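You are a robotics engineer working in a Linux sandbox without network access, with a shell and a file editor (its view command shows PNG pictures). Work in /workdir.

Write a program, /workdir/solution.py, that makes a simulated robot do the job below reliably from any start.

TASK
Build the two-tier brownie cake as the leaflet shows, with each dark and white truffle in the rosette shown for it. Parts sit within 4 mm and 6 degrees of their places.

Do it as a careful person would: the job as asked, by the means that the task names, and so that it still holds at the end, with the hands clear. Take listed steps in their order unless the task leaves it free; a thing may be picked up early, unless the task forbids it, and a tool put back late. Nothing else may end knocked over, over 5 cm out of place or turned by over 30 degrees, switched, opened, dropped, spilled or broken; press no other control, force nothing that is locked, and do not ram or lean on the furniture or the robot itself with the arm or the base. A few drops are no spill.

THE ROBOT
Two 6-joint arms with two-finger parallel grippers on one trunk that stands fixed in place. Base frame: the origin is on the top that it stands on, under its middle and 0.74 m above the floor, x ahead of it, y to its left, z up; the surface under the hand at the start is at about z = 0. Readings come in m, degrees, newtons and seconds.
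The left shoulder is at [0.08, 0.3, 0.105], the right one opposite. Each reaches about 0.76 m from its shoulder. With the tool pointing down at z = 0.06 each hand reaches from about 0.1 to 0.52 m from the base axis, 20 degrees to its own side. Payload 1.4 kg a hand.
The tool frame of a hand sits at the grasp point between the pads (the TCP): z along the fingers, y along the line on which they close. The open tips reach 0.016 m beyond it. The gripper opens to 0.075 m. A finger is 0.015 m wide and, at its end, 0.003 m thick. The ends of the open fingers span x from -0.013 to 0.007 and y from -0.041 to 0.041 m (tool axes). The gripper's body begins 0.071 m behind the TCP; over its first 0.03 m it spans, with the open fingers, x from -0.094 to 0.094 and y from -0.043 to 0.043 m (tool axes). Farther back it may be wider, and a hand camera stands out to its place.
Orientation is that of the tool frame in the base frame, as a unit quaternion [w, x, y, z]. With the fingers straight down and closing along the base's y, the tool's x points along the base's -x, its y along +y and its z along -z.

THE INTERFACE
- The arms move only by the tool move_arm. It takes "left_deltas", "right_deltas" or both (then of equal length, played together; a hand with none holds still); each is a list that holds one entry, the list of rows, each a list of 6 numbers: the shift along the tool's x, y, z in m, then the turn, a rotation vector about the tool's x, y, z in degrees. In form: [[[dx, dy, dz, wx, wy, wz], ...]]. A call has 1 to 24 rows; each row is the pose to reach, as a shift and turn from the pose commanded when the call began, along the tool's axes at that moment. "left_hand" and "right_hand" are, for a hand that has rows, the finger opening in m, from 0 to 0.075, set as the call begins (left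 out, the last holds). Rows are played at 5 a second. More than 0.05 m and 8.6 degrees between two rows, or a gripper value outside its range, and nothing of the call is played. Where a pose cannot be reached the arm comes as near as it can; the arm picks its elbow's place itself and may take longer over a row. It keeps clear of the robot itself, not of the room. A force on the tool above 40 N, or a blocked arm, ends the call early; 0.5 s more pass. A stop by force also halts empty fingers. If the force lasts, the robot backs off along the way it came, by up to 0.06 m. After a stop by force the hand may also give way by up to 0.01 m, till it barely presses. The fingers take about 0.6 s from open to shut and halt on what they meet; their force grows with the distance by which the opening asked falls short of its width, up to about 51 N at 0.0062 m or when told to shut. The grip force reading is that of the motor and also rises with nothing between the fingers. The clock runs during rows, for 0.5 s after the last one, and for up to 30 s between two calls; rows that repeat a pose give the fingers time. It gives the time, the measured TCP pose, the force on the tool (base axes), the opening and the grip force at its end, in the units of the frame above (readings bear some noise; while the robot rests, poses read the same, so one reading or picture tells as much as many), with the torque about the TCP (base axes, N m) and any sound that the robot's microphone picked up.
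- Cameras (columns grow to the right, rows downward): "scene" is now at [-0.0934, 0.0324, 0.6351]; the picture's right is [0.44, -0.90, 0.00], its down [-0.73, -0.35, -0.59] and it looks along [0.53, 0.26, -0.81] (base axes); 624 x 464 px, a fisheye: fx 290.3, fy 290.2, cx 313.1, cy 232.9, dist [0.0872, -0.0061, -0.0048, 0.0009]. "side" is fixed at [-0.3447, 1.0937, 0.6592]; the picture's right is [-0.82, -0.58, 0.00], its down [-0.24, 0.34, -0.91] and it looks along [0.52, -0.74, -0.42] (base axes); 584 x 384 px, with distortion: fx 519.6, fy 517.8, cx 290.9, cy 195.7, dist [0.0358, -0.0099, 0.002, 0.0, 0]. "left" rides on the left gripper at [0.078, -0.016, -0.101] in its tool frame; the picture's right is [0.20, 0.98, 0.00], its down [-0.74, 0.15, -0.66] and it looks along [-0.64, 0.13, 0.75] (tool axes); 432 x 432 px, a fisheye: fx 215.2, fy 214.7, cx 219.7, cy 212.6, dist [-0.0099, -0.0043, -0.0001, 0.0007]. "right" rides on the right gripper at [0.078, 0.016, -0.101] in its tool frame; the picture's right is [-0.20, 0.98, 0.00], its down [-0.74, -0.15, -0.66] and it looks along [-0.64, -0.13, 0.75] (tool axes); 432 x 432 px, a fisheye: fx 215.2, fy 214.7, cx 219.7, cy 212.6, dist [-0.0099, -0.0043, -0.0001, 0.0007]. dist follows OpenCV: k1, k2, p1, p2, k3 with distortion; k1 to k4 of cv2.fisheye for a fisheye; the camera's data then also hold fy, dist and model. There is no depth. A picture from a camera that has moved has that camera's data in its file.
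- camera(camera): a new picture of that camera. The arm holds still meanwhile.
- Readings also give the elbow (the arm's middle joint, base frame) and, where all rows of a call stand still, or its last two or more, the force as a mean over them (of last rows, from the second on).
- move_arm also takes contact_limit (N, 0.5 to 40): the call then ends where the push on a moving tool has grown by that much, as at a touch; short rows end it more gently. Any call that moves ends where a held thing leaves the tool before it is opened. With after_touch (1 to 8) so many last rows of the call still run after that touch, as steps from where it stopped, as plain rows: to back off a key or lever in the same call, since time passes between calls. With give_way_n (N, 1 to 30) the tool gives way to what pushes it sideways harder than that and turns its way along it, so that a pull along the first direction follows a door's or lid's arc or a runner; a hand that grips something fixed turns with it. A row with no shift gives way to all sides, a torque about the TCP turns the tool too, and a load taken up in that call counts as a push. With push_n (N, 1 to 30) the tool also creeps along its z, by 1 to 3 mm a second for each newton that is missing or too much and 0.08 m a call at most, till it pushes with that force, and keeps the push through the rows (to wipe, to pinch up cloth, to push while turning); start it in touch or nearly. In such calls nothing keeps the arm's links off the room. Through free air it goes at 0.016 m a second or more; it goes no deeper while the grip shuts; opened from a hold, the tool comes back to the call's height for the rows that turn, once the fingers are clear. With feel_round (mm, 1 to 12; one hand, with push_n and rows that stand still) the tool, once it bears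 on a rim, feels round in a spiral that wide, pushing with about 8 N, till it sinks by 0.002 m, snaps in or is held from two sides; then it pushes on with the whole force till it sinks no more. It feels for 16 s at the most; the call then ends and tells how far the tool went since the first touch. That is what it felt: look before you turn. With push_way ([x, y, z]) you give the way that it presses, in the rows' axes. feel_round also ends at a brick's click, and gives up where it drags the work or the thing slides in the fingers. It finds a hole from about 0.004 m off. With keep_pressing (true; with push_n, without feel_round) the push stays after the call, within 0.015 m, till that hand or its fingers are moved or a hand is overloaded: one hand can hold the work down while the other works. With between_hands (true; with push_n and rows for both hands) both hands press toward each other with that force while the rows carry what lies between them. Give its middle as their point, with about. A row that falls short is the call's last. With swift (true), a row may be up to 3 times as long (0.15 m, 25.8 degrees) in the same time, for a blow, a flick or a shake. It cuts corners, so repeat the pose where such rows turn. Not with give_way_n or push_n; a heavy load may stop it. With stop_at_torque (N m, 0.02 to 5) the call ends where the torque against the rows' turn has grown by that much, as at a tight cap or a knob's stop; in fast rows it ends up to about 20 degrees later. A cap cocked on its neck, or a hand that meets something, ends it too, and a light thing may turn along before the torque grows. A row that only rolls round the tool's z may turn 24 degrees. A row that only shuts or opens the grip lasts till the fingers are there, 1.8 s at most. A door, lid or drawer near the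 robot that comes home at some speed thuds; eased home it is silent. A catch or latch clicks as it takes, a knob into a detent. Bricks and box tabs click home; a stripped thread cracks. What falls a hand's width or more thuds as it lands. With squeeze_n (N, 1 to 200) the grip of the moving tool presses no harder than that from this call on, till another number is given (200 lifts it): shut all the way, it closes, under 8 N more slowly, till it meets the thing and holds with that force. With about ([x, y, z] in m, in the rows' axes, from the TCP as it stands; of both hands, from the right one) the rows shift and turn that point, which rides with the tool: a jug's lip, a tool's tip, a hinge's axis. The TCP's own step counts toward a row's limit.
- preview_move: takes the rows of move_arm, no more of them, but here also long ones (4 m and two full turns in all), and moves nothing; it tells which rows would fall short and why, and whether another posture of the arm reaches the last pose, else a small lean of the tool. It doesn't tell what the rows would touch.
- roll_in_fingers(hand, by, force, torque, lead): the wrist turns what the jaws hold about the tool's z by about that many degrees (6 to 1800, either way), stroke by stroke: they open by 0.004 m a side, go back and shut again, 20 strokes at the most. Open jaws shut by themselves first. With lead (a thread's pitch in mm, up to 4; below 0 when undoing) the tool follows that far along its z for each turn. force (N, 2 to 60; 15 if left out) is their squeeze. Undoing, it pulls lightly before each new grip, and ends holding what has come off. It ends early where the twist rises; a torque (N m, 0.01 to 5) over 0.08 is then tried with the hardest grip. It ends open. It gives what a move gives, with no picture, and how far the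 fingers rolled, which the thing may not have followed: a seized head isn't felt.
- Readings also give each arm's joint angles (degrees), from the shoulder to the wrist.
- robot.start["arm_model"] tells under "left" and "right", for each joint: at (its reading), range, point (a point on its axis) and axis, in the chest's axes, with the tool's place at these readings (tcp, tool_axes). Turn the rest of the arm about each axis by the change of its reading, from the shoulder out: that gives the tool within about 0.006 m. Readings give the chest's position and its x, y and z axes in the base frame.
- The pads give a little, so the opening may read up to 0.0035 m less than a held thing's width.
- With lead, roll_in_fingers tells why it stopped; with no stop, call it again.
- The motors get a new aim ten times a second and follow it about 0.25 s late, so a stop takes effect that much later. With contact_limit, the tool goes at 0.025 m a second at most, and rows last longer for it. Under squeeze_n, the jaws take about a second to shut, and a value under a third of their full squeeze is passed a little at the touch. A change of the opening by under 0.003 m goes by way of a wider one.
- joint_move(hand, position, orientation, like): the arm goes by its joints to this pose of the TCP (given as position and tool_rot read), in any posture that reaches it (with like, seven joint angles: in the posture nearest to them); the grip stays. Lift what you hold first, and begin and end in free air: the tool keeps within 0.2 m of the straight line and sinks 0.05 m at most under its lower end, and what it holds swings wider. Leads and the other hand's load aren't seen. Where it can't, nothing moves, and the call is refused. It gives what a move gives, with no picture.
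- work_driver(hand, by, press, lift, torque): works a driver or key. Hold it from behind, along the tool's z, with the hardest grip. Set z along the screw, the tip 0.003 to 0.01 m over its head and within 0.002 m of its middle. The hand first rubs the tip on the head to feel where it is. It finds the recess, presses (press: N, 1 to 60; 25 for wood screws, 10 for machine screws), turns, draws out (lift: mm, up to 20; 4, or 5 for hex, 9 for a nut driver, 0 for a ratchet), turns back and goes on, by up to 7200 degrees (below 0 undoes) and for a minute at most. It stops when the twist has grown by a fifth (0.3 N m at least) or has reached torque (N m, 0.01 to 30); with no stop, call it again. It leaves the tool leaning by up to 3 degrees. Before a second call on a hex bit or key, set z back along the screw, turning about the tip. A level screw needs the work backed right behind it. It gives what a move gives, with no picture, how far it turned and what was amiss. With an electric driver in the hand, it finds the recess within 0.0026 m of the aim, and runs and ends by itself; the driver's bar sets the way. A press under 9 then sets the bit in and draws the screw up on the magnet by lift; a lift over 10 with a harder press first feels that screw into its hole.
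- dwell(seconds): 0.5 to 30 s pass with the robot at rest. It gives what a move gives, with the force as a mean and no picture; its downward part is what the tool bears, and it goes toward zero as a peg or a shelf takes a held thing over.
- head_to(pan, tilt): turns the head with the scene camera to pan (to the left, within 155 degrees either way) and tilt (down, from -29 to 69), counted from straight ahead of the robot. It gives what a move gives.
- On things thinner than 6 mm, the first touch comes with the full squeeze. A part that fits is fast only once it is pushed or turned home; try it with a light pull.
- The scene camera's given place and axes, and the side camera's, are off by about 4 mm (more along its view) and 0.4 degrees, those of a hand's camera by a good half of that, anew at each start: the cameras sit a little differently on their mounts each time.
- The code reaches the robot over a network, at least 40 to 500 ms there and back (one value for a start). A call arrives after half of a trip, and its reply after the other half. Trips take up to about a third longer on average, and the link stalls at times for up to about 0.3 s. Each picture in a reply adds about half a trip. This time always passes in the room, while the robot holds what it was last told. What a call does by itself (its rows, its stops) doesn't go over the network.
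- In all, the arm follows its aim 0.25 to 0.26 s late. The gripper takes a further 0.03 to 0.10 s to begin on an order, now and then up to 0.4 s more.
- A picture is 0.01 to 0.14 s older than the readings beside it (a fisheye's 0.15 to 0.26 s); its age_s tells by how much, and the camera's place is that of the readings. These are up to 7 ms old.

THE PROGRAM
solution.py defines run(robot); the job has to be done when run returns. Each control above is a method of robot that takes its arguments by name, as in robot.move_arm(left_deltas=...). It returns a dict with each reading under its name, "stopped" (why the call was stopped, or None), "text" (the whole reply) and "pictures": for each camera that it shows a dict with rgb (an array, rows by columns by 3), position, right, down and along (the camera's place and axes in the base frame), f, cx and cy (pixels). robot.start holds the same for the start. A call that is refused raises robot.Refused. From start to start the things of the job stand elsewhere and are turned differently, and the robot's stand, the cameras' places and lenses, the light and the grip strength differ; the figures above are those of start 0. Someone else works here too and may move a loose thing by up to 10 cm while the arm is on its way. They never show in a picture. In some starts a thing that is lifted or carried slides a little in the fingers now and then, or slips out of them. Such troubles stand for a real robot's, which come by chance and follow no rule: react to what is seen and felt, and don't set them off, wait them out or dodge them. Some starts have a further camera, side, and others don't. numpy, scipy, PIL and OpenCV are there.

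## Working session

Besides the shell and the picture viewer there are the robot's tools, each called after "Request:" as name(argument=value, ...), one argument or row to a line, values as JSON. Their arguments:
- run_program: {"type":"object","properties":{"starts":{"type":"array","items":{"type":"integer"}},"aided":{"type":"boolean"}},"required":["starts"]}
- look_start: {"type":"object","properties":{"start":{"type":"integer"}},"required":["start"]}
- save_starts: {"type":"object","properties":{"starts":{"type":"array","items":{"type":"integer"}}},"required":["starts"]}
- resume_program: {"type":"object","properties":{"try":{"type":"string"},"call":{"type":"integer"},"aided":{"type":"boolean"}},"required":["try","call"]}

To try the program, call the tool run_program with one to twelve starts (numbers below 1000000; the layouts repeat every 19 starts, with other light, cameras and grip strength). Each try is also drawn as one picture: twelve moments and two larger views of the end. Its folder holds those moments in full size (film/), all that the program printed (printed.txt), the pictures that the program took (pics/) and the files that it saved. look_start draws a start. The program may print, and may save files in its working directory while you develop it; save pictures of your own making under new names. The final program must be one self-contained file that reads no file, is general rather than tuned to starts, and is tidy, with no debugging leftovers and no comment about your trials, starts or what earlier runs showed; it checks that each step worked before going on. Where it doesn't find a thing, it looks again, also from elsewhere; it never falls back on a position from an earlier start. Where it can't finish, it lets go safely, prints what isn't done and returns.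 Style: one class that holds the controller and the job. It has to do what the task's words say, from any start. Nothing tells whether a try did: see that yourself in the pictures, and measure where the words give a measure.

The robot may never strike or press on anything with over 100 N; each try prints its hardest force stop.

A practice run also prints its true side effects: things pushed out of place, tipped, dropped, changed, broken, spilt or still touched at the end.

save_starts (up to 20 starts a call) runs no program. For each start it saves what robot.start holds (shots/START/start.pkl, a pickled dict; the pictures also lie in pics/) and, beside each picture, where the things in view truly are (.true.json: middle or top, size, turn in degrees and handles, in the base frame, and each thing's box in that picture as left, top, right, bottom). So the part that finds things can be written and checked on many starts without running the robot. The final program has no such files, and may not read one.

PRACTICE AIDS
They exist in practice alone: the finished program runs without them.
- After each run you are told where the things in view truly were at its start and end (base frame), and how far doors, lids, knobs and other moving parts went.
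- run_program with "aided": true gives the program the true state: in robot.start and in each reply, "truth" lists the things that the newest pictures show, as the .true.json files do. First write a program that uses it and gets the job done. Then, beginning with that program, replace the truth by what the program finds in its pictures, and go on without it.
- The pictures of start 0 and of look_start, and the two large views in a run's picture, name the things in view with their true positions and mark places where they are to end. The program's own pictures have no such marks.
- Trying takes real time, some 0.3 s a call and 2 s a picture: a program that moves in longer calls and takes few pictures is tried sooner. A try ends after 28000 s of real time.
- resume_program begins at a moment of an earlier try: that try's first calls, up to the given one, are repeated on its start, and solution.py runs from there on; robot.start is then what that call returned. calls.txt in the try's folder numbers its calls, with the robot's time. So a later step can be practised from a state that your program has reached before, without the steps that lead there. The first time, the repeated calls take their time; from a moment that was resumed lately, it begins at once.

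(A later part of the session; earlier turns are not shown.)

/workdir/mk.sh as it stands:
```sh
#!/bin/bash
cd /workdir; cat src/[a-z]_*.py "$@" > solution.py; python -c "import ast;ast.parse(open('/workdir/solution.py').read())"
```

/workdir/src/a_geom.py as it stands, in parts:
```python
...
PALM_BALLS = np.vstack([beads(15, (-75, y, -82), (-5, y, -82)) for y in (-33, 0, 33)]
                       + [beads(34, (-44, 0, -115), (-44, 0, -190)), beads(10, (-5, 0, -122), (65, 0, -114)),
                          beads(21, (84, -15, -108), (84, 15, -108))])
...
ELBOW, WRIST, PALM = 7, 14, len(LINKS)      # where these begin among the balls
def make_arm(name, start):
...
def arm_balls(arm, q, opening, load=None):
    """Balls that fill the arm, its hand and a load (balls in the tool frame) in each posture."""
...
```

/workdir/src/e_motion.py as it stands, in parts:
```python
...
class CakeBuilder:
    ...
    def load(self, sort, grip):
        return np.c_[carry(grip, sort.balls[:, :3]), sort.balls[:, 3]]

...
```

```bash
cd /workdir && cat src/g_handle.py src/h_place.py
```

```text
    # -------------------------------------------------------------- planning a move

    def strain(self, arm, poses, heights, opening, but, load=None, shut=None):
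        """How awkward these tool poses are, each also raised by the heights; infinite where one cannot be had.

        The load must be clear at the last height, and the fingers, when shut to that width, at the first.
        """
        stack = np.stack([lifted(poses, height) for height in heights], 1)
        q, good = solve(arm, stack)
        good = (good & (q[..., 2] > BENT)).all(1)
        cost = np.full(len(poses), np.inf)
        if good.any():
            kept = q[good]
            room = self.room(arm, kept, opening, but=but, later=True).min(1)
            if load is not None:
                room = np.minimum(room, self.room(arm, kept[:, -1], opening, load, but, later=True))
            if shut is not None:
                room = np.minimum(room, self.room(arm, kept[:, 0], shut, but=but, later=True))
            reach = np.linalg.norm(poses[good, :2, 3] - arm.points[0, :2], axis=1)
            cost[good] = ((kept[:, 0, 5] / 70) ** 2 + ((kept[:, 0, 4] - 90) / 30) ** 2 + (reach / 0.48) ** 4
                          + (10 - leeway(arm, kept).min(1)).clip(0) / 4 + (BENT + 12 - kept[..., 2].min(1)).clip(0) / 6
                          + (12 - room / MM).clip(0) / 3
                          + np.where(room > 2 * MM, 0, np.inf) + np.where(leeway(arm, kept).min(1) > 1.5, 0, np.inf))
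        return cost, q[:, -1]

    def grasps(self, thing):
        """Tool poses whose fingers close on the thing, with their pitches."""
        sort, T = thing.kind, thing.T
        yaws = heading(T[:3, 0]) + (np.array([0, 180]) if sort is PLAQUE else np.arange(0, 360, 15))
        yaws, pitches = np.array(list(product(yaws, range(-48, 65, 4) if sort is PLAQUE else range(-32, 73, 8)))).T
        rise = sort.tips + (5 * np.cos(pitches * DEG) + 8 * np.abs(np.sin(pitches * DEG))) * MM
        return pointing(T[:3, 3] + np.outer(rise, UP), yaws, pitches) @ pose([MM, 0, -11 * MM]), pitches

    def landings(self, arm, thing, grip, seats, entry):
        """How awkward it is to put the thing, held with this grip, in each of the seats."""
        sort = thing.kind
        heights = [6 * MM, entry + 0.01, max(entry + APPROACH, sort.height - sort.tips + 0.008)]
        return self.strain(arm, seats @ inverse(grip), heights, sort.width + LETTING_GO, [thing],
                           self.load(sort, grip), sort.width)[0]

    def plan(self, thing, seats, entry):
        """The easiest way for one hand to take the thing to one of the seats, or None."""
        sort, best = thing.kind, None
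        poses, pitches = self.grasps(thing)
        for arm in self.arms:
            costs, above = self.strain(arm, poses, [2 * MM, hover(sort) / 2, hover(sort)], gape(sort), [thing], shut=sort.width)
            costs += ((pitches - 8) / 22) ** 2 + 50 * (not arm.calibrated)
            for failure in thing.failed:
                costs += 10 * (failure.arm is arm) * (np.linalg.norm(gap(poses, failure.grasp)[:, 3:], axis=1) < 20 * DEG)
            tried = set()
            for k in np.argsort(costs)[:np.isfinite(costs).sum()]:
                grip = inverse(poses[k]) @ thing.T
                key = tuple((grip[:3, 0 if sort is PLAQUE else 2] * 2).round(1))
                if key in tried or (best and costs[k] > best.cost):
                    continue
                tried.add(key)
                cost = costs[k] + self.landings(arm, thing, grip, seats, entry).min()
                if cost < (best.cost if best else np.inf):
                    best = Record(cost=cost, thing=thing, seats=seats, arm=arm, grip=grip, grasp=poses[k], above=above[k])
                    best.pitch = pitches[k]  #DEV
        return best

    def free_spots(self, thing, near):
        """Poses in which the thing can be left on the table, with room for the fingers: for each spot all its turns."""
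        places = table_points(0.045, (0.16, 0.5), (-0.45, 0.46))
        size = np.linalg.norm(thing.kind.balls[:, :2], axis=1).max() + thing.kind.balls[0, 3]
        balls = np.c_[places + 0.01 * UP, np.full(len(places), size)]
        places = places[clearance(balls[:, None], self.bodies(thing)) > 0.035]
        detours = np.linalg.norm(places - [0.3, 0, 0], axis=1) + 0.5 * np.linalg.norm(places - near, axis=1)
        return upright(places[np.argsort(detours)[:16], None], np.arange(0.0, 360, 20))

    def relay(self, thing, seats, entry):
        """The first of two moves by way of the table, for a thing that no grasp takes easily to its seats; or None."""
        best = None
        for turns in self.free_spots(thing, thing.T[:3, 3]):
            for spots in turns[::2, None] if thing.kind is PLAQUE else [turns]:
                second = self.plan(Record(kind=thing.kind, T=spots[0], failed=[]), seats, entry)
                first = second and (not best or second.cost < best.cost) and self.plan(thing, spots, 0)
                if first:
                    first.cost = max(first.cost, second.cost)
                    best = easiest([best, first])
            if best and best.cost < AWKWARD / 2:
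                break
        return best

    # -------------------------------------------------------------- picking up

    def pick(self, plan):
        arm, thing, sort = plan.arm, plan.thing, plan.thing.kind
        thing.failed.append(plan)
        self.go(arm, plan.above, gape(sort))
        for last in (False, True):
            view = self.look(arm)
            if not last:
                self.review(view)
            T = None if thing.T is None else self.see(view, thing)
            self.tell("see", thing, T)  #DEV
            if T is None or np.linalg.norm(gap(T, plan.grasp @ plan.grip)[:3]) > 0.025:
                raise Trouble(f"the {sort.name} is not where it was")
            grasp = pose(carry(T, sort.tips * UP[None])[0] - carry(thing.T, sort.tips * UP[None])[0]) @ thing.T @ inverse(plan.grip)
            if self.room(arm, solve(arm, lifted(grasp, 2 * MM), arm.q)[0], gape(sort), but=[thing]) < -2 * MM:
                raise Trouble(f"there is no room round the {sort.name}")
            if not last:
                self.slide(arm, lifted(grasp, hover(sort) - 0.012))
        self.slide(arm, lifted(grasp, 0.008), step=0.008)
        for _ in range(3):
            self.slide(arm, grasp, step=0.004)
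            if np.abs(gap(self.tool(arm), grasp)[:3]).max() < 1.2 * MM:
                break
        self.say("at grasp", gap(self.tool(arm), grasp) * ([1e3] * 3 + [57] * 3), level=2)  #DEV
        grip = centred(inverse(self.tool(arm)) @ T, sort)
        self.set_fingers(arm, 0, rows=7, squeeze_n=sort.squeeze)
        if not sort.width - 5 * MM < arm.width < sort.width + 3 * MM:
            raise Trouble(f"the fingers did not close on the {sort.name}")
        self.put(thing, None)
        arm.held, arm.grip, arm.taken = thing, grip, grip
        self.slide(arm, lifted(self.tool(arm), 0.02), step=0.005, rest=0, free=False)
        self.rise(arm, hover(sort) - 0.02)
        thing.failed.pop()

    def see_load(self, view, pressed=False):
        """Measures how the held thing sits between the fingers.

        One camera cannot tell a slide downward from a shift toward it. So the fit keeps close to the grip
        as it was taken, unless the thing has clearly slid, or was pressed on something and may have swung.
        """
        arm, sort = view.arm, view.arm.held.kind
        if arm.width < sort.width - 5 * MM:
            raise Trouble(f"the {sort.name} has slipped out")
        axes = upright(view.tool[:3, 3], heading(view.tool[:3, 1]) - 90)

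        def fit(level, down, swing, shifts, swings=(0,)):
            T = view.tool @ arm.taken
            moves = pose(block(shifts[0], (0,), shifts[1])[:, None], np.outer(swings, [0, DEG, 0])).reshape(-1, 4, 4)
            shade = [placed(SHADED_TOP, T)] if sort is PILLAR else []
            found = match(view, sort, T, spread([level, 0.5, down], [0.6, swing, 0.6]), self.bodies(arm.held) + shade,
                          axes @ moves @ inverse(axes), axes, 0.6 * MM)
            self.say("  load", gap(inverse(axes) @ found.T, inverse(axes) @ T) * ([1e3] * 3 + [57] * 3), "s%.2f h%.2f w%.1f" % (found.score, found.share, arm.width * 1e3), self.versus(sort, found.T), level=2)  #DEV
            return found

        near = np.arange(-3, 3.1, 0.5)
        best = fit(3, 0.7, 5, (2 * near, [0]), 2 * near) if pressed else fit(1.2, 1, 1.5, (near, [0]))
        if not pressed:
            slid = fit(0.5, 8, 0.5, ([0], np.arange(-20, 0, 0.5)))
            if (view.tool @ arm.taken - slid.T)[2, 3] > 3.5 * MM and slid.score > max(best.score - 0.05, 0.5):
                self.say("SLID", (view.tool @ arm.taken - slid.T)[2, 3] * 1e3)  #DEV
                best, pressed = slid, True
        if best.score > 0.4:
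            arm.grip = inverse(view.tool) @ best.T
            arm.taken = arm.grip if pressed else arm.taken

    def see_sockets(self, arm):
        """Shows the plate's underside to the other hand, to learn how its three sockets are turned."""
        mate, plans = self.other(arm), []
        for place in block((240, 310), np.array([0, 70, 140]) * arm.side, (230, 260, 290)):
            toward = heading(mate.points[0] - place)
            yaws, pitches = np.array(list(product(toward + 180 + np.arange(-45, 46, 15), (80, 90, 100)))).T
            tools = pointing(place, yaws, pitches) @ pose([0.05, 0, -0.085])
            more, viewing = self.strain(mate, tools, [0], OPEN, [])
            more += ((pitches - 95) / 20) ** 2
            ways, leans, spins = np.array(list(product(toward + np.arange(-75, 76, 25), (15, 28), range(0, 360, 30)))).T
            plates = upright(place, ways) @ pose(turn=np.outer(leans, [0, -DEG, 0])) @ upright([0, 0, 0], spins)
            costs, shown = self.strain(arm, plates @ inverse(arm.grip), [0], arm.width, [], self.load(PLATE, arm.grip))
            slant = np.arccos(plates[:, :3, 2] @ unit(place - (tools @ mate.mount)[:, :3, 3]).T) / DEG
            total = costs[:, None] + more + ((slant - 45).clip(0) / 7) ** 2
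            k, m = np.unravel_index(total.argmin(), total.shape)
            self.say("  show", place * 1e3, total[k, m].round(1), slant[k, m].round(), level=3)  #DEV
            plans.append((total[k, m], shown[k], viewing[m]))
        for cost, shown, viewing in sorted(plans, key=lambda plan: plan[0])[:4]:
            if np.isfinite(cost):
                self.go(arm, shown)
                self.see_load(self.look(arm))
                self.travel(mate, viewing, OPEN)
                view, T = self.look(mate, masked=False), self.tool(arm) @ arm.grip
                shifts, yaws = np.linspace(-8, 8, 13) * MM, np.arange(-60.0, 60, 3)
                moves = upright(np.array(list(product(shifts, shifts, [0])))[:, None], yaws).reshape(-1, 4, 4)
                fit = match(view, SOCKETS, T, spread(4, [1.5, 1.5, 60]), [], T @ moves @ inverse(T), T)
                self.say("sockets", gap(inverse(T) @ fit.T, np.eye(4)) * ([1e3] * 3 + [57] * 3), "s%.2f h%.2f yaw %.1f" % (fit.score, fit.share, heading(fit.T[:3, 0])), self.versus(PLATE, fit.T))  #DEV
                if fit.score > 0.6 and fit.share > 0.6:
                    spin = upright([0, 0, 0], heading((inverse(T) @ fit.T)[:3, 0]))
                    arm.grip, arm.taken = arm.grip @ spin, arm.taken @ spin
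                    return
        raise Trouble("the plate's sockets could not be seen")

    # -------------------------------------------------------------- putting in place

    def seats(self, site):
        self.require(self.the(site.on))
        return self.the(site.on).T @ site.T @ site.spins

    def see_seat(self, view, site, spin):
        """Where this view shows the place of a part, or None."""
        support = self.the(site.on)
        if support is not self.cake:
            self.see(view, self.cake)
        T = self.see(view, support)
        self.tell("see", support, T)  #DEV
        return None if T is None else T @ site.T @ spin

    def place(self, arm, site):
        thing, seats = arm.held, self.seats(site)
        costs = self.landings(arm, thing, arm.grip, seats, site.entry)
        if not np.isfinite(costs.min()):
            self.set_down(arm)
            raise Trouble(f"the {thing.kind.name} cannot be put in place as it was held")
        spin, seat = site.spins[costs.argmin()], seats[costs.argmin()]
        self.go(arm, solve(arm, lifted(seat, site.entry + APPROACH) @ inverse(arm.grip))[0])
        for attempt, nudge in enumerate(np.vstack([np.zeros((2, 3)), around(3) * 1.5 * MM, around(3, 60) * 2.5 * MM])):
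            for last in (False, True):
                view = self.look(arm)
                self.see_load(view, pressed=attempt > 0 and not last)
                seat = self.see_seat(view, site, spin)
                if seat is None:
                    raise Trouble(f"the {site.on.name} is not where it was")
                goal, foot = pose(nudge) @ lifted(seat, site.entry - 0.003) @ inverse(arm.grip), arm.grip[:3, 3]
                if not last:
                    q = solve(arm, goal, arm.q)[0]
                    self.slide(arm, true_tool(arm, q + np.eye(6)[1] * 0.01 / levers(arm, q, foot)[1, 2]), step=0.005)
            self.line_up(arm, goal, foot, 1.5 if len(site.spins) <= 3 else 8, 0.007)
            self.sink(arm, foot, seat[2, 3] + site.entry - 0.007)
            height = self.lower(arm, seat, site.entry)
            self.say("seat" if height < SEATED else "BLOCKED", (self.tool(arm) @ arm.grip - seat)[:3, 3] * 1e3)  #DEV
            if height < SEATED:
                break
            # It stands on the rim, which tells how high its foot really is in the hand.
            error = height - site.entry + MM
            arm.taken = arm.grip = inverse(self.tool(arm)) @ lifted(self.tool(arm) @ arm.grip, -0.7 * error * (0.003 < abs(error) < 0.009))
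            self.slide(arm, lifted(seat, site.entry + 0.012) @ inverse(arm.grip), step=0.005)
        else:
            raise Trouble(f"the {thing.kind.name} does not go in")
        self.let_go(arm, self.the(site.on).T @ site.T @ spin, self.the(site.on))
        self.unchecked = arm, thing, site, spin
        self.inspect(*self.unchecked)

    def lower(self, arm, seat, entry):
        """Lowers the load step by step till it bears, and wiggles it if it sticks past the rim. Returns its height then."""
        def height():
            return (self.tool(arm) @ arm.grip)[2, 3] - seat[2, 3]

        stalls = 0
        self.say("sunk", (self.tool(arm) @ arm.grip - seat)[:3, 3] * 1e3, level=2)  #DEV
        while -0.002 < height() < entry - 0.0015 and stalls < (2 if height() > 0.0025 else 1):
            before = height()
            goal = lifted(seat, max(before - 0.007, -0.005)) @ inverse(arm.grip)
            if stalls:
                self.say("  wiggle", height() * 1e3)  #DEV
                circle = pose(np.vstack([around(8)] * 2) * 2 * MM) @ goal
                self.drive(arm, solve(arm, circle, arm.q)[0], rest=0)
            self.slide(arm, goal, step=0.0035, free=False)
            self.say("  down", (self.tool(arm) @ arm.grip - seat)[:3, 3] * 1e3, level=3)  #DEV
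            stalls = stalls + 1 if before - height() < 0.002 else 0
        return height()

    def set_down(self, arm, spots=None):
        """Leaves the held thing in the handiest of these poses on the table, or on any free spot."""
        thing = arm.held
        spots = self.free_spots(thing, self.tool(arm)[:3, 3]).reshape(-1, 4, 4) if spots is None else spots
        costs = self.landings(arm, thing, arm.grip, spots, 0)
        if not np.isfinite(costs).any():
            raise Trouble(f"there is no place for the {thing.kind.name} on the table")
        spot = spots[costs.argmin()]
        self.go(arm, solve(arm, lifted(spot, 2 * APPROACH) @ inverse(arm.grip))[0])
        view = self.look(arm)
        self.see_load(view)
        self.review(view)
        if not np.isfinite(self.landings(arm, thing, arm.grip, spot[None], 0)[0]):
            raise Trouble(f"the place for the {thing.kind.name} is no longer free")
        for height in (0.015, 0.007):
            self.slide(arm, lifted(spot, height) @ inverse(arm.grip), step=0.006)
        if self.lower(arm, spot, APPROACH) > 2 * SEATED:
            raise Trouble(f"the {thing.kind.name} does not come down on the table")
        self.let_go(arm, spot)

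    def let_go(self, arm, T, base=None):
        thing = arm.held
        self.set_fingers(arm, 0, rows=1)
        self.put(thing, T, base)
        arm.held = None
        self.set_fingers(arm, thing.kind.width + LETTING_GO, rows=4)
        self.slide(arm, lifted(self.tool(arm), 0.012), step=0.005, rest=0)
        self.rise(arm, thing.kind.height - thing.kind.tips)

    def inspect(self, arm, thing, site, spin):
        """Counts the step as done if the part is seen in its place, from here or else from another side."""
        sort, support, fits = thing.kind, thing.base, []
        self.require(support)
        for turn in (None, 50, -50):
            if turn is not None:
                self.face(arm, thing.T[:3, 3] + sort.height * UP, turn, 20, 0.06)
            view = self.look(arm)
            seat = self.see_seat(view, site, spin)
            if seat is None:
                continue
            fit = match(view, sort, seat, spread([2.5, 2.5, 1.5], 3), self.bodies(thing), level_moves(view, seat, 0.008))
            self.say("CHECK", thing.kind.name, gap(fit.T, seat) * ([1e3] * 3 + [57] * 3), "s%.2f h%.2f" % (fit.score, fit.share), self.versus(thing.kind, seat))  #DEV
            self.unchecked = None
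            if fit.score > (0.75 if sort is PILLAR else 0.5) and fit.share > 0.2:
                if np.linalg.norm(gap(fit.T, seat)[:3]) < 4 * MM and tilt(fit.T) < 5:
                    thing.site = site
                    return
                fits.append(support.T @ site.T @ spin @ inverse(seat) @ fit.T)
        if not self.unchecked:
            self.put(thing, *((fits[-1], support) if fits else (None,)))
        raise Trouble(f"the {sort.name} is not seen in its place")

    # -------------------------------------------------------------- the job

    def do_step(self, site):
        """Fetches a part for the site and puts it there, or at least brings it nearer."""
        if self.unchecked:
            return self.inspect(*self.unchecked)
        arm = next((arm for arm in self.arms if arm.held), None)
        if arm is None:
            if any(thing.kind is site.kind for thing in self.missing()):
                self.survey()
            seats = self.seats(site)
            parts = [thing for thing in self.things if thing.kind is site.kind and thing.site is None and thing.T is not None]
            plan = easiest(self.plan(thing, seats, site.entry) for thing in parts)
            if plan is None or plan.cost > AWKWARD:
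                first = easiest(self.relay(thing, seats, site.entry) for thing in parts)
                if first and (plan is None or first.cost < plan.cost - 2):
                    self.say("=== RELAY", site.kind.name, first.arm.name, "pitch", first.pitch, "cost %.1f" % first.cost, first.seats[0, :2, 3] * 1e3)  #DEV
                    self.pick(first)
                    return self.set_down(first.arm, first.seats)
            if plan is None:
                raise Trouble(f"no {site.kind.name} can be taken to its place")
            self.say("===", site.kind.name, plan.arm.name, "pitch", plan.pitch, "cost %.1f" % plan.cost)  #DEV
            arm = plan.arm
            self.pick(plan)
        if site.kind is PLATE:
            self.see_sockets(arm)
        self.place(arm, site)

    def recover(self):
        """After trouble: frees the hands of what they do not hold, raises them and looks over the table."""
        for arm in self.arms:
            self.set_fingers(arm, 0 if arm.held else arm.opening, rows=2)
            if arm.held and arm.width < arm.held.kind.width - 5 * MM:
                arm.held = None
            if not arm.held and arm.opening == 0:
                self.set_fingers(arm, arm.width + LETTING_GO)
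            if self.room_now(arm, arm.q) < 0.01:
                self.rise(arm, 0.04)
        self.survey()

    def undone(self):
        return [site for site in STEPS if not any(thing.site is site for thing in self.things)]

    def build(self):
        self.call("head_to", pan=0, tilt=54)
        tries, upset = 0, True
        while self.undone() and tries < 10:
            site = self.undone()[0]
            try:
                if upset:
                    self.recover()
                for arm in self.arms:
                    if not arm.calibrated:
                        self.require(self.cake)
                        self.calibrate(arm)
                    if arm.held and tries % 4 == 3:
                        self.set_down(arm)
                self.do_step(site)
                upset = False
            except Trouble as trouble:
                self.say("TROUBLE", trouble)  #DEV
                upset = True
            tries = tries + 1 if any(site is one for one in self.undone()) else 0
        self.finish()

    def finish(self):
        """Leaves what is still held on the table, takes the hands away and tells what is not done."""
        for arm, _ in product(self.arms, range(3)):
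            try:
                if arm.held:
                    self.set_down(arm)
                self.park(arm)
            except Trouble as trouble:
                print("While clearing away:", trouble)
        if self.undone():
            print("Not done:", ", ".join(site.kind.name for site in self.undone()))
```

```bash
cd /workdir && cat x5.py && cat t31.py && cat t6.py && python - <<'E'
import pickle,collections,re
P=pickle.load(open('runs/020_start68/prev.pkl','rb'))
print(len(P))
for q,t in P[:8]: print(q,repr(t[:600]))
c=collections.Counter(re.sub(r'[-\d.]+','#',t)[:300] for q,t in P)
for k,v in c.most_common(): print(v,repr(k))
E
```

```text
def run(robot):
    b = Dev(robot); R = b.arms[1]; b.park(b.arms[0]); b.park(R); g = np.random.default_rng(1); out = []
    b.travel(R, solve(R, pointing(np.array([.3, -.3, .15]), 0, 0))[0])
    N = 6000; r = g.uniform(.07, .17, N); P = np.c_[.06 + r, -.3 + 0 * r, g.uniform(.03, .08, N)]
    T = pointing(P, g.uniform(-130, 130, N), g.uniform(-50, 25, N)); q, _ = solve(R, T, model=read_tool, rounds=20)
    ok = (np.abs(gap(T, read_tool(R, q))).max(1) < 1e-3) & (q > R.limits[:, 0] + 2).all(1) & (q < R.limits[:, 1] - 2).all(1)
    for x in q[ok][:500]:
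        path = np.linspace(R.aim, x, 5)[1:]
        rows = gap(inverse(read_tool(R, R.aim)) @ read_tool(R, path), np.eye(4)) / ([1] * 3 + [DEG] * 3)
        try: t = robot.preview_move(right_deltas=[rows.tolist()])['text']
        except Exception as e: t = 'ERR ' + str(e)
        out.append((x, t))
    pickle.dump(out, open('prev.pkl', 'wb')); print(len(out))
from dv2 import *
np.set_printoptions(linewidth=220,suppress=True,precision=1)
L=Log(18,68); b=restored(L,68,250); t=[t for t in b.things if t.kind is WHITE and t.site is None][0]; print(t.T[:3,3])
poses,pitches=b.grasps(t); arm=b.arms[1]; print(arm.points[0],arm.limits)
stack=np.stack([lifted(poses,h) for h in (2*MM,.022,.045)],1); q,good=solve(arm,stack); ok=np.abs(gap(stack,true_tool(arm,q))).max((1,2))<1e-3
print(ok.sum(),good.all(1).sum())
lw=leeway(arm,q).min(1)
for k in sorted(np.flatnonzero(ok),key=lambda k:-lw[k])[:14]:
    balls=arm_balls(arm,q[k],gape(WHITE)); trunk=np.concatenate([balls[...,:ELBOW,:3],balls[...,:1,:3]*[0,0,.5]+arm.points[0]*[1,1,0]],-2); palm=balls[...,PALM:PALM+len(PALM_BALLS),None,:]
    f=np.linalg.norm(palm[...,:3]-trunk[...,None,:,:],axis=-1)-palm[...,3]
    print(k//14*15+heading(t.T[:3,0]).round(),pitches[k],q[k,0],q[k,2],'lw %.1f'%lw[k],'room',b.room(arm,q[k],gape(WHITE),but=[t],later=True)*1e3,'fold',f.min((1,2))*1e3,np.unravel_index(f[0].argmin(),f[0].shape))
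L=Log(18,71)
for i in (176,190,203):
    m=[m for m in L.matches if m['views'][0][0]==i and m['kind']=='cake'][0]; v=L.mv(m)[0]
    for P,c in CAKE.patches: p=carry(m['T'],P); s=visible(v,p,m['bodies']); print(i,s.sum(),likeness(v,c,p)[s].round(1))
print('----')
rm=np.array([b.room(arm,q[k],gape(WHITE),but=[t],later=True).min() for k in range(len(q))])
for k in sorted(np.flatnonzero(ok&(rm>-.012)),key=lambda k:-lw[k])[:14]: print(k//14*15+heading(t.T[:3,0]).round(),pitches[k],q[k,0],q[k,2],'lw %.1f room %.1f'%(lw[k],rm[k]*1e3))
from dv2 import *
import time,sys
for st in map(int,sys.argv[1:]) if sys.argv[1:] else range(19):
    b=filled(st); o=''; t0=time.time()
    for site in STEPS:
        seats=b.seats(site); C=[t for t in b.things if t.kind is site.kind and t.site is None]; K=[t for t in C if t.T is not None]
        p=easiest(b.plan(t,seats,site.entry) for t in K); t=p.thing if p else C[0]
        o+=' %s%d/%.0f'%(p.arm.name[0],p.pitch,p.cost) if p else ' NONE-'+site.kind.name[:5]+(str((t.T[:2,3]*1e3).round()) if t.T is not None else '?')
        if not p or p.cost>AWKWARD:
            r=easiest(b.relay(t,seats,site.entry) for t in K); o+='(relay %s)'%(r and '%s%d/%.0f'%(r.arm.name[0],r.pitch,r.cost)); t=r.thing if r else t
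        b.put(t,seats[0],b.the(site.on)); t.site=site
    print(st,o,round(time.time()-t0),flush=True)
500
[ 20.46520139  17.28668132 124.42438503  78.28595084 101.3153901
 -13.1646824 ] 'every row is in reach'
[-33.30281263  -8.89625192 137.30173556  64.02440726  70.3760767
  56.73598554] 'every row is in reach'
[ -8.98256012 -14.61652299 135.21614449  76.32668082  87.58495709
   7.88994672] 'every row is in reach'
[ -2.9271816    1.45364095 126.38671005  64.09118883  88.72812173
   6.00585977] 'every row is in reach'
[ -4.83453022 -44.66532344 145.93906082  70.71474421  73.93749199
 -63.02729769] "right hand would fall short: row 4 (row 4: the arm would meet the robot's body; short by 0.027 m and 9.0 degrees; no clear posture reaches the last pose from here)"
[ -5.73951808 -52.4048892  151.20835547  60.02429211  80.06478683
 -24.01028058] "right hand would fall short: row 3, 4 (row 3: the arm would meet the robot's body; short by 0.015 m and 3.0 degrees; no clear posture reaches the last pose from here; it does with the tool turned by [26.0, 9.0, 12.0] degrees about the base axes)"
[ -1.5200324  -25.36235077 136.93186424  72.69936094 102.71083083
 108.7179559 ] 'every row is in reach'
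[-69.55325273 -10.8041019  150.18283768  71.87448611  61.31016462
  38.35138258] "right hand would fall short: row 4 (row 4: the arm would meet the robot's body; short by 0.023 m and 26.0 degrees; no clear posture reaches the last pose from here)"
262 'every row is in reach'
135 "right hand would fall short: row # (row #: the arm would meet the robot's body; short by # m and # degrees; no clear posture reaches the last pose from here; it does with the tool turned by [#, #, #] degrees about the base axes)"
59 "right hand would fall short: row # (row #: the arm would meet the robot's body; short by # m and # degrees; no clear posture reaches the last pose from here)"
37 "right hand would fall short: row #, # (row #: the arm would meet the robot's body; short by # m and # degrees; no clear posture reaches the last pose from here)"
7 "right hand would fall short: row #, # (row #: the arm would meet the robot's body; short by # m and # degrees; no clear posture reaches the last pose from here; it does with the tool turned by [#, #, #] degrees about the base axes)"
```

```bash
cd /workdir && ./mk.sh dev_base.py && cat dv2.py && cat > t34.py <<'E'
from dv2 import *
import pickle
np.set_printoptions(linewidth=220,suppress=True,precision=1)
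P=pickle.load(open('runs/020_start68/prev.pkl','rb'))
st=pickle.load(open('shots/%s/start.pkl'%sorted(__import__('os').listdir('shots'))[0],'rb'))
arm=make_arm('right',st)
q=np.array([p[0] for p in P]); ok=np.array(['every row' in p[1] for p in P])
balls=arm_balls(arm,q,0.046)
trunk=np.concatenate([balls[...,:ELBOW,:3],balls[...,:1,:3]*[0,0,.5]+arm.points[0]*[1,1,0]],-2); palm=balls[...,PALM:PALM+len(PALM_BALLS),None,:]
f=np.linalg.norm(palm[...,:3]-trunk[...,None,:,:],axis=-1)-palm[...,3]
fm=f.min((1,2))*1e3
for lo in range(0,110,5):
    s=(fm>=lo)&(fm<lo+5); print(lo,s.sum(),ok[s].sum(), 'q3 max ok',q[s&ok,2].max() if (s&ok).any() else None)
print()
for k in np.flatnonzero(~ok&(fm>45)): print(q[k],fm[k].round(),np.unravel_index(f[k].argmin(),f[k].shape),P[k][1][60:130])
print()
for lo in range(120,176,4):
    s=(q[:,2]>=lo)&(q[:,2]<lo+4); print(lo,s.sum(),ok[s].sum(),(s&(fm>50)).sum(),(s&ok&(fm>50)).sum())
E
python t34.py
```

```text
from dv import *
class Refused(Exception): pass
class Off(CakeBuilder):
    level=1
    def say(s,*a,level=1):
        if level<=s.level: print(*a)
    def call(s,control,**k): return dict(pictures=s.pics)
def off(st):
    s=tl.load(st); b=Off(Record(start=s,Refused=Refused)); b.pics=s['pictures']; return b
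def truths(st):
    TT={}
    for c in('scene','side','left','right'):
        try: TT.update({(t['name'],tuple(t['centre'])):t for t in tl.truth(st,c)})
        except Exception: pass
    return list(TT.values())
def draw(b,v,k=1.5):
    im=cv2.resize(v.rgb,None,fx=k,fy=k,interpolation=cv2.INTER_CUBIC); m=cv2.resize(v.blind,im.shape[1::-1],interpolation=0)>0; im[m]=im[m]*[.8,.8,1]
    for t in b.things:
        if t.T is not None:
            for p in outline(v,t.kind,t.T,b.bodies(t),1.5*MM).pixels: cv2.circle(im,tuple(((p*k+(k-1)/2)*16).astype(int).tolist()),10,(0,255,0),-1,cv2.LINE_AA,4)
    return im
def report(b,TT):
    o=''
    for t in b.things:
        if t.T is None: o+=' -'+t.kind.name[:5]*(t.base is None); continue
        C=[x for x in TT if NAMES.get(x['name']) is t.kind]
        if C:
            x=min(C,key=lambda x:np.linalg.norm(x['centre'][:2]-t.T[:2,3])); e=np.linalg.norm(x['centre'][:2]-t.T[:2,3])*1e3; y=wrapped(x['yaw']-heading(t.T[:3,0]))*(t.kind in(CAKE,PLAQUE))
            o+=' %d'%e if e<22 and abs(y)<5 else ' BAD-%s(%d,%d)'%(t.kind.name[:5],e,y)
    return o
def logged(b,L,i):
    d=L.views[i]; c=L.calls[i-1]
    for a,x in zip(b.arms,c['arms']): a.q=x['q']; a.errors=x['errors']; a.width=[k['reply'][a.name+'_grip_width'] for k in L.calls[:i] if a.name+'_grip_width' in k['reply']][-1]
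    G=d['T'] if d['arm'] else d['source']; name=d['arm'] or 'scene'
    b.pics={name:dict(rgb=d['rgb'],f=d['focus'][0],fy=d['focus'][1],cx=d['centre'][0],cy=d['centre'][1],dist=list(d['bend'][3::-1]),position=G[:3,3],right=G[:3,0],down=G[:3,1],along=G[:3,2])}
    if not d['arm']: return b.look()
    a=b.arms[d['arm']=='right']; a.mount=d['mount']; keep=b.locate; b.locate=lambda *x:None; a.q=d['source']; v=b.look(a); b.locate=keep; return v
def filled(st):
    b=off(st); TT=truths(st%19)+truths(st%19+19); C=np.array([t['centre'] for t in TT if t['name']=='pink candle'][0])*[1,1,0]
    b.the(HOLDER).T=pose(C); b.the(RACK).T=pose(C+[.075,.61,0]); b.the(LEAFLET).T=upright(C+[.165,.345,0],0)
    for s in (st%19,st%19+19):
        o=off(s); o.review(o.look())
        if o.the(LEAFLET).T is not None: b.the(LEAFLET).T=o.the(LEAFLET).T
    for t in TT:
        k=NAMES.get(t['name']); T=upright(np.array(t['centre'])*[1,1,0],t['yaw'])
        if k and not any(x.kind is k and x.T is not None and np.linalg.norm(x.T[:3,3]-T[:3,3])<.01 for x in b.things):
            f=[x for x in b.things if x.kind is k and x.T is None and x.base is None]
            if f: f[0].T=T
    b.settle()
    for a in b.arms: a.calibrated=True; a.q=PARKED.copy()
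    return b
def restored(L,st,i):
    "builder with the state of the log at call i"
    b=off(st%19); c=L.calls[i-1]; d=L.views[max(j for j in L.views if j<=i)]
    for t,x in zip(b.things,d['things']): t.T=x[1]; t.base=None; t.site=STEPS[0] if x[4] else None
    for a,x in zip(b.arms,c['arms']):
        a.q=x['q']; a.errors=x['errors']; a.calibrated=True; a.width=[k['reply'][a.name+'_grip_width'] for k in L.calls[:i] if a.name+'_grip_width' in k['reply']][-1]
        if x['held']: a.held=b.the(KINDS[x['held']]); a.held.T=None; a.grip=a.taken=x['grip']
    return b
0 11 0 q3 max ok None
5 17 7 q3 max ok 147.27050162084242
10 19 4 q3 max ok 142.77334070671083
15 27 3 q3 max ok 147.626325103689
20 27 6 q3 max ok 140.01970566023445
25 29 8 q3 max ok 147.09154424743795
30 30 19 q3 max ok 143.85706531063767
35 36 7 q3 max ok 133.9554149943892
40 29 9 q3 max ok 140.25184032544269
45 31 10 q3 max ok 143.6210339230158
50 22 9 q3 max ok 134.83330361271686
55 23 10 q3 max ok 142.69700910072547
60 32 20 q3 max ok 147.68593188241633
65 23 21 q3 max ok 146.11003106119023
70 26 25 q3 max ok 152.84323832048773
75 17 17 q3 max ok 155.49937996882156
80 26 26 q3 max ok 146.311357802411
85 18 18 q3 max ok 146.51630721837364
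90 15 15 q3 max ok 141.85432355314813
95 14 14 q3 max ok 139.76066815865343
100 6 6 q3 max ok 137.3017355606783
105 8 8 q3 max ok 138.05391121632042

[-56.8  -9.5 151.1  61.1  63.   47.5] 53.0 (np.int64(5), np.int64(0)) t the robot's body; short by 0.01 m and 9.0 degrees; no clear posture 
[ 55.1   2.8 141.3  73.3 116.7 -30.4] 63.0 (np.int64(17), np.int64(0)) t the robot's body; short by 0.005 m and 5.0 degrees; no clear posture
[-44.5 -27.1 151.   63.9  73.2  64.5] 47.0 (np.int64(4), np.int64(0)) t the robot's body; short by 0.019 m and 14.0 degrees; no clear postur
[ -4.9 -43.9 141.9  77.6  73.  -75.2] 45.0 (np.int64(17), np.int64(0)) t the robot's body; short by 0.028 m and 12.0 degrees; no clear postur
[ 40.9 -29.  146.9  68.8 104.2 -64.4] 51.0 (np.int64(15), np.int64(0)) t the robot's body; short by 0.013 m and 10.0 degrees; no clear postur
[-53.4  -7.4 144.8  69.   64.7  40.8] 58.0 (np.int64(5), np.int64(0)) t the robot's body; short by 0.007 m and 7.0 degrees; no clear posture
[ 62.1  -3.7 152.6  59.3 127.9 -48.9] 63.0 (np.int64(17), np.int64(0)) t the robot's body; short by 0.004 m and 7.0 degrees; no clear posture
[-65.3   3.7 148.6  65.5  62.2  31. ] 46.0 (np.int64(5), np.int64(0)) t the robot's body; short by 0.015 m and 13.0 degrees; no clear postur
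[  7.4 -32.3 141.1  67.8  81.9 -67.3] 66.0 (np.int64(17), np.int64(0)) t the robot's body; short by 0.003 m and 2.0 degrees; no clear posture
[  -6.3  -34.   137.7   81.7   71.6 -106.8] 69.0 (np.int64(16), np.int64(0)) t the robot's body; short by 0.007 m and 5.0 degrees; no clear posture
[ -7.9 -30.6 146.1  66.5  69.4 -95.5] 60.0 (np.int64(16), np.int64(0)) t the robot's body; short by 0.006 m and 3.0 degrees; no clear posture
[ 39.6 -37.3 143.   78.9  97.3 -58. ] 46.0 (np.int64(16), np.int64(0)) t the robot's body; short by 0.033 m and 20.0 degrees; no clear postur
[-50.9 -30.6 149.6  68.1  62.8  74.8] 47.0 (np.int64(1), np.int64(0)) t the robot's body; short by 0.009 m and 10.0 degrees; no clear postur
[ 29.7 -38.9 141.9  77.   95.9 -89.9] 56.0 (np.int64(13), np.int64(0)) t the robot's body; short by 0.012 m and 10.0 degrees; no clear postur
[-50.8 -15.  141.2  76.5  69.6  40. ] 58.0 (np.int64(5), np.int64(1)) t the robot's body; short by 0.012 m and 9.0 degrees; no clear posture
[-35.  -26.9 149.5  62.5  79.3  64.5] 52.0 (np.int64(4), np.int64(0)) t the robot's body; short by 0.017 m and 10.0 degrees; no clear postur
[ 43.6  -9.9 145.7  65.3 105.8 -35.2] 51.0 (np.int64(17), np.int64(0)) t the robot's body; short by 0.015 m and 7.0 degrees; no clear posture
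[-50.9 -12.1 146.3  68.1  70.4  39.4] 47.0 (np.int64(5), np.int64(0)) t the robot's body; short by 0.02 m and 12.0 degrees; no clear posture
[ -2.9 -39.7 140.6  76.3  73.6 -80.2] 55.0 (np.int64(17), np.int64(0)) t the robot's body; short by 0.019 m and 10.0 degrees; no clear postur
[-44.1  -7.7 143.9  66.6  72.3  35.9] 57.0 (np.int64(5), np.int64(0)) t the robot's body; short by 0.009 m and 5.0 degrees; no clear posture
[ -10.9  -31.1  137.8   81.3   68.6 -111.1] 71.0 (np.int64(16), np.int64(0)) t the robot's body; short by 0.003 m and 2.0 degrees; no clear posture
[ 46.   -9.5 140.4  75.3 106.8 -30.4] 57.0 (np.int64(33), np.int64(2)) t the robot's body; short by 0.014 m and 8.0 degrees; no clear posture
[   0.9  -34.1  140.7   78.8   77.  -112.5] 60.0 (np.int64(14), np.int64(0)) t the robot's body; short by 0.012 m and 8.0 degrees; no clear posture
[ 40.5 -34.4 146.9  71.  104.1 -76.1] 47.0 (np.int64(14), np.int64(0)) t the robot's body; short by 0.013 m and 11.0 degrees; no clear postur
[-17.6 -31.8 145.9  65.7  91.5  82.4] 60.0 (np.int64(3), np.int64(0)) t the robot's body; short by 0.006 m and 3.0 degrees; no clear posture
[-54.8  -0.4 143.6  71.2  69.3  27.3] 48.0 (np.int64(31), np.int64(2)) t the robot's body; short by 0.017 m and 10.0 degrees; no clear postur
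[ 16.7 -35.  141.9  72.7  87.1 -81.6] 62.0 (np.int64(16), np.int64(0)) t the robot's body; short by 0.005 m and 3.0 degrees; no clear posture
[ 49.5  -8.2 138.5  79.5 108.9 -29.5] 59.0 (np.int64(33), np.int64(3)) t the robot's body; short by 0.013 m and 9.0 degrees; no clear posture
[-39.8 -26.3 147.8  66.5  77.1  57.9] 48.0 (np.int64(5), np.int64(0)) t the robot's body; short by 0.022 m and 13.0 degrees; no clear postur
[ 17.8 -28.3 145.5  64.3  91.3 -41. ] 50.0 (np.int64(17), np.int64(0)) t the robot's body; short by 0.012 m and 4.0 degrees; no clear posture
[ 46.  -32.1 148.8  69.1 108.9 -72.4] 45.0 (np.int64(14), np.int64(0)) t the robot's body; short by 0.014 m and 13.0 degrees; no clear postur
[-17.  -29.5 146.2  63.6  89.8  44.7] 49.0 (np.int64(5), np.int64(0)) t the robot's body; short by 0.013 m and 4.0 degrees; no clear posture
[ 40.1 -17.5 142.3  69.9 105.6 -45.6] 60.0 (np.int64(17), np.int64(0)) t the robot's body; short by 0.008 m and 5.0 degrees; no clear posture
[ 29.7 -33.6 146.5  69.2  95.2 -67.9] 47.0 (np.int64(16), np.int64(0)) t the robot's body; short by 0.023 m and 13.0 degrees; no clear postur
[-36.9 -30.6 144.9  71.   79.3  63.4] 52.0 (np.int64(4), np.int64(0)) t the robot's body; short by 0.016 m and 10.0 degrees; no clear postur
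[  1.3 -38.2 139.2  79.2 105.6  90.5] 61.0 (np.int64(5), np.int64(0)) t the robot's body; short by 0.017 m and 10.0 degrees; no clear postur
[-11.1 -35.2 141.7  75.6  95.7 109.8] 58.0 (np.int64(1), np.int64(0)) t the robot's body; short by 0.01 m and 8.0 degrees; no clear posture 
[ 34.  -18.  138.   77.7  99.9 -28.3] 49.0 (np.int64(33), np.int64(2)) t the robot's body; short by 0.017 m and 7.0 degrees; no clear posture
[-48.1  -8.7 139.9  77.7  73.5  27.3] 51.0 (np.int64(31), np.int64(2)) t the robot's body; short by 0.019 m and 11.0 degrees; no clear postur
[ 11.1 -35.4 145.7  68.6  82.9 -81.6] 52.0 (np.int64(16), np.int64(0)) t the robot's body; short by 0.019 m and 10.0 degrees; no clear postur
[-12.3 -31.5 147.5  61.3  93.1  49.2] 49.0 (np.int64(5), np.int64(0)) t the robot's body; short by 0.012 m and 4.0 degrees; no clear posture
[ 14.7 -34.9 144.1  78.5 113.  109.1] 46.0 (np.int64(4), np.int64(0)) t the robot's body; short by 0.028 m and 15.0 degrees; no clear postur
[-10.3 -35.3 144.7  66.9  95.9  58.3] 49.0 (np.int64(5), np.int64(0)) t the robot's body; short by 0.017 m and 7.0 degrees; no clear posture
[ 40.2 -34.4 145.   71.8 106.8 -82.1] 53.0 (np.int64(13), np.int64(0)) t the robot's body; short by 0.007 m and 8.0 degrees; no clear posture
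[ -6.6 -35.4 144.8  65.9  98.5  61. ] 51.0 (np.int64(5), np.int64(0)) t the robot's body; short by 0.015 m and 6.0 degrees; no clear posture
[ 41.4 -23.  145.1  69.7 103.8 -48.8] 49.0 (np.int64(17), np.int64(0)) t the robot's body; short by 0.02 m and 12.0 degrees; no clear posture
[ 47.6 -29.4 144.   74.1 110.9 -66.8] 56.0 (np.int64(14), np.int64(0)) t the robot's body; short by 0.005 m and 6.0 degrees; no clear posture
[-50.4 -15.8 143.2  73.4  69.8  42.1] 54.0 (np.int64(5), np.int64(0)) t the robot's body; short by 0.014 m and 10.0 degrees; no clear postur
[-46.8  -9.4 141.9  73.8  73.9  29.3] 51.0 (np.int64(31), np.int64(2)) t the robot's body; short by 0.019 m and 10.0 degrees; no clear postur
[ 59.7 -23.  151.7  67.7 121.3 -60.6] 46.0 (np.int64(14), np.int64(0)) t the robot's body; short by 0.008 m and 11.0 degrees; no clear postur
[-15.9 -33.4 139.3  72.7  92.2  58.5] 64.0 (np.int64(5), np.int64(0)) t the robot's body; short by 0.01 m and 5.0 degrees; no clear posture 
[-47.5  -1.7 143.1  66.8  69.1  33.7] 62.0 (np.int64(5), np.int64(0)) t the robot's body; short by 0.005 m and 3.0 degrees; no clear posture
[ -9.8 -38.9 140.9  79.4  98.4  99.5] 57.0 (np.int64(3), np.int64(0)) t the robot's body; short by 0.018 m and 12.0 degrees; no clear postur
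[  8.1 -36.1 139.5  79.5 109.9  98.6] 61.0 (np.int64(5), np.int64(0)) t the robot's body; short by 0.014 m and 9.0 degrees; no clear posture
[-21.5 -36.8 140.4  76.4  90.3  83.1] 63.0 (np.int64(3), np.int64(0)) t the robot's body; short by 0.008 m and 6.0 degrees; no clear posture
[-19.2 -44.1 142.1  82.8  93.1 105.6] 47.0 (np.int64(1), np.int64(1)) t the robot's body; short by 0.03 m and 22.0 degrees; no clear posture
[-30.2 -35.7 143.   73.6  83.2  82.4] 57.0 (np.int64(2), np.int64(0)) t the robot's body; short by 0.007 m and 6.0 degrees; no clear posture
[ 21.1 -41.  141.1  79.9  88.1 -90.9] 56.0 (np.int64(15), np.int64(0)) t the robot's body; short by 0.019 m and 14.0 degrees; no clear postur
[-20.5 -28.  140.8  70.3  87.2  41.3] 59.0 (np.int64(5), np.int64(0)) t the robot's body; short by 0.009 m and 3.0 degrees; no clear posture
[-11.9 -33.5 145.7  65.2  92.   37.3] 46.0 (np.int64(31), np.int64(1)) t the robot's body; short by 0.009 m and 2.0 degrees; no clear posture
[-23.2 -32.  141.4  72.   87.8  57.6] 57.0 (np.int64(5), np.int64(0)) t the robot's body; short by 0.016 m and 8.0 degrees; no clear posture
[  3.3 -32.6 147.8  68.8 106.7 103.6] 49.0 (np.int64(3), np.int64(0)) t the robot's body; short by 0.02 m and 10.0 degrees; no clear posture

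120 19 19 16 16
124 26 26 24 24
128 38 36 15 15
132 54 48 27 27
136 81 55 53 46
140 105 46 55 34
144 83 15 20 10
148 58 0 2 0
152 19 2 3 2
156 2 0 0 0
160 0 0 0 0
164 0 0 0 0
168 0 0 0 0
172 0 0 0 0
```

```bash
cd /workdir && cat >> t34.py <<'E'
print('=========')
print(arm.points*1e3)
ok_low=np.flatnonzero(ok&(fm<50))
for k in ok_low[:40]: 
    i,j=np.unravel_index(f[k].argmin(),f[k].shape); print(q[k],fm[k].round(),i,j,palm[k,i,0]*1e3)
print(PALM_BALLS*1e3)
E
python t34.py | sed -n '/=========/,$p'
```

```text
=========
[[  59.9 -299.9   64.1]
 [  79.9 -299.7  105. ]
 [ 195.1 -298.9  342.6]
 [ 446.7 -297.   361.3]
 [ 484.6 -296.7  286.5]
 [ 444.4 -296.6  252.1]]
[ -9.  -14.6 135.2  76.3  87.6   7.9] 16.0 31 2 [  92.8 -300.   196.9   21. ]
[ -5.1  -1.8 136.   66.8  88.1   4.8] 25.0 31 1 [ 120.3 -307.7  162.    21. ]
[ -5.5 -38.6 145.8  67.   92.   18.8] 8.0 31 1 [  55.8 -274.5  149.6   21. ]
[ 35.5  18.6 133.9  72.2 105.6 -15.3] 39.0 33 2 [ 154.4 -274.4  164.1   21. ]
[-11.8 -19.8 134.8  69.2  88.   26.1] 48.0 31 2 [ 114.4 -265.6  181.2   21. ]
[-30.3  13.1 130.5  79.   76.6  14.2] 40.0 31 3 [ 155.4 -321.3  191.3   21. ]
[-17.8   8.9 133.7  74.8  83.6   8.2] 23.0 31 2 [ 133.9 -313.3  179.1   21. ]
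[-14.9  15.5 128.9  85.2  84.7   4.5] 27.0 31 3 [ 154.2 -324.5  204.8   21. ]
[-21.6   2.4 131.6  80.6  82.2  11.2] 28.0 31 3 [ 130.7 -308.8  205.2   21. ]
[ -2.3 -30.5 140.   61.5  93.2  19.6] 22.0 31 1 [  92.9 -275.9  154.    21. ]
[ -2.4  -6.1 130.7  61.3  89.4   6.2] 49.0 31 1 [ 144.4 -304.   157.9   21. ]
[ -5.4 -18.1 134.   62.2  90.8  22. ] 47.0 31 1 [ 126.  -272.8  164.6   21. ]
[-22.1  -4.2 136.9  73.   82.7  14.8] 22.0 31 2 [ 115.5 -295.1  183.1   21. ]
[ 21.1   8.2 132.4  72.3  99.1 -13.7] 36.0 33 2 [ 144.9 -293.6  174.2   21. ]
[-45.2  16.6 136.8  73.8  72.2  15.8] 33.0 31 2 [ 143.3 -331.4  173.1   21. ]
[-26.3   6.4 136.1  69.4  79.5  16.4] 33.0 31 2 [ 137.1 -302.7  166.5   21. ]
[-26.3  -4.1 134.6  73.6  79.7  21.9] 43.0 31 2 [ 134.  -288.   189.6   21. ]
[-10.    6.9 121.4  82.1  84.8   8.7] 50.0 31 3 [ 163.2 -308.5  211.7   21. ]
[ 25.9  14.8 128.2  82.6 101.4 -11. ] 37.0 33 3 [ 159.4 -275.   199.5   21. ]
[  9.9  -2.3 129.1  68.5  94.3 -15.3] 50.0 33 2 [ 146.3 -308.9  175.9   21. ]
[-13.7   1.2 132.7  69.7  84.3  12.9] 35.0 31 2 [ 135.8 -298.3  172.3   21. ]
[  6.6 -47.5 147.1  61.7 103.1  34. ] 28.0 31 1 [  67.1 -254.6  126.7   21. ]
[-29.8  13.7 130.4  81.5  77.8  11.7] 33.0 31 3 [ 152.  -325.9  197.6   21. ]
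[ 20.4 -17.7 143.6  62.4  95.2 -31.8] 46.0 33 1 [ 116.5 -342.4  151.    21. ]
[-22.5  -2.6 132.   74.8  80.7  19.9] 45.0 31 2 [ 137.9 -290.7  193.5   21. ]
[ 15.5  -6.3 131.7  76.6  95.7 -13.8] 33.0 33 2 [ 121.2 -305.3  199.7   21. ]
[ -0.3 -17.  133.6  66.2  90.    0.6] 34.0 32 1 [ 113.1 -298.8  174.1   21. ]
[  5.6  17.  125.   78.6  92.8  -3.2] 45.0 33 3 [ 169.9 -284.1  181.6   21. ]
[-28.    3.8 133.7  76.3  79.1  15.8] 35.0 31 2 [ 136.4 -305.6  191.3   21. ]
[ -1.5 -23.5 135.1  60.3  91.7  11.4] 34.0 31 1 [ 114.6 -292.4  162.1   21. ]
[  4.  -46.6 142.8  63.6  98.8  22.5] 12.0 31 1 [  65.3 -273.8  146.7   21. ]
[  0.1 -37.8 146.1  58.5  97.2  28.1] 26.0 31 1 [  81.9 -260.6  130.8   21. ]
[-11.2 -23.1 144.   66.9  88.1  13.9] 6.0 31 1 [  75.1 -284.4  159.2   21. ]
[-31.3   9.5 135.3  75.3  78.7  13.1] 27.0 31 2 [ 135.4 -316.1  182.    21. ]
[ -0.1   7.3 131.   73.9  90.    0. ] 32.0 32 2 [ 142.  -300.   178.2   21. ]
[ 14.5  17.8 129.1  81.3  95.6  -5. ] 30.0 33 3 [ 157.  -276.8  188.9   21. ]
[ -3.6 -15.2 135.7  60.8  89.8  10.8] 31.0 31 1 [ 119.8 -294.4  156.3   21. ]
[-20.2 -12.2 142.3  70.1  85.   13.3] 8.0 31 2 [  89.4 -289.6  171.2   21. ]
[-11.4   0.9 134.4  72.2  85.9   7.9] 22.0 31 2 [ 123.2 -305.8  177.7   21. ]
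[ 14.5  23.7 123.4  79.1  97.8  -7.4] 49.0 33 3 [ 183.5 -277.6  172.6   21. ]
[[ -75.   -33.   -82.    15. ]
 [ -61.   -33.   -82.    15. ]
 [ -47.   -33.   -82.    15. ]
 [ -33.   -33.   -82.    15. ]
 [ -19.   -33.   -82.    15. ]
 [  -5.   -33.   -82.    15. ]
 [ -75.     0.   -82.    15. ]
 [ -61.     0.   -82.    15. ]
 [ -47.     0.   -82.    15. ]
 [ -33.     0.   -82.    15. ]
 [ -19.     0.   -82.    15. ]
 [  -5.     0.   -82.    15. ]
 [ -75.    33.   -82.    15. ]
 [ -61.    33.   -82.    15. ]
 [ -47.    33.   -82.    15. ]
 [ -33.    33.   -82.    15. ]
 [ -19.    33.   -82.    15. ]
 [  -5.    33.   -82.    15. ]
 [ -44.     0.  -190.    34. ]
 [ -44.     0.  -165.    34. ]
 [ -44.     0.  -140.    34. ]
 [ -44.     0.  -115.    34. ]
 [  -5.     0.  -122.    10. ]
 [   3.8    0.  -121.    10. ]
 [  12.5    0.  -120.    10. ]
 [  21.2    0.  -119.    10. ]
 [  30.     0.  -118.    10. ]
 [  38.8    0.  -117.    10. ]
 [  47.5    0.  -116.    10. ]
 [  56.2    0.  -115.    10. ]
 [  65.     0.  -114.    10. ]
 [  84.   -15.  -108.    21. ]
 [  84.     0.  -108.    21. ]
 [  84.    15.  -108.    21. ]]
```

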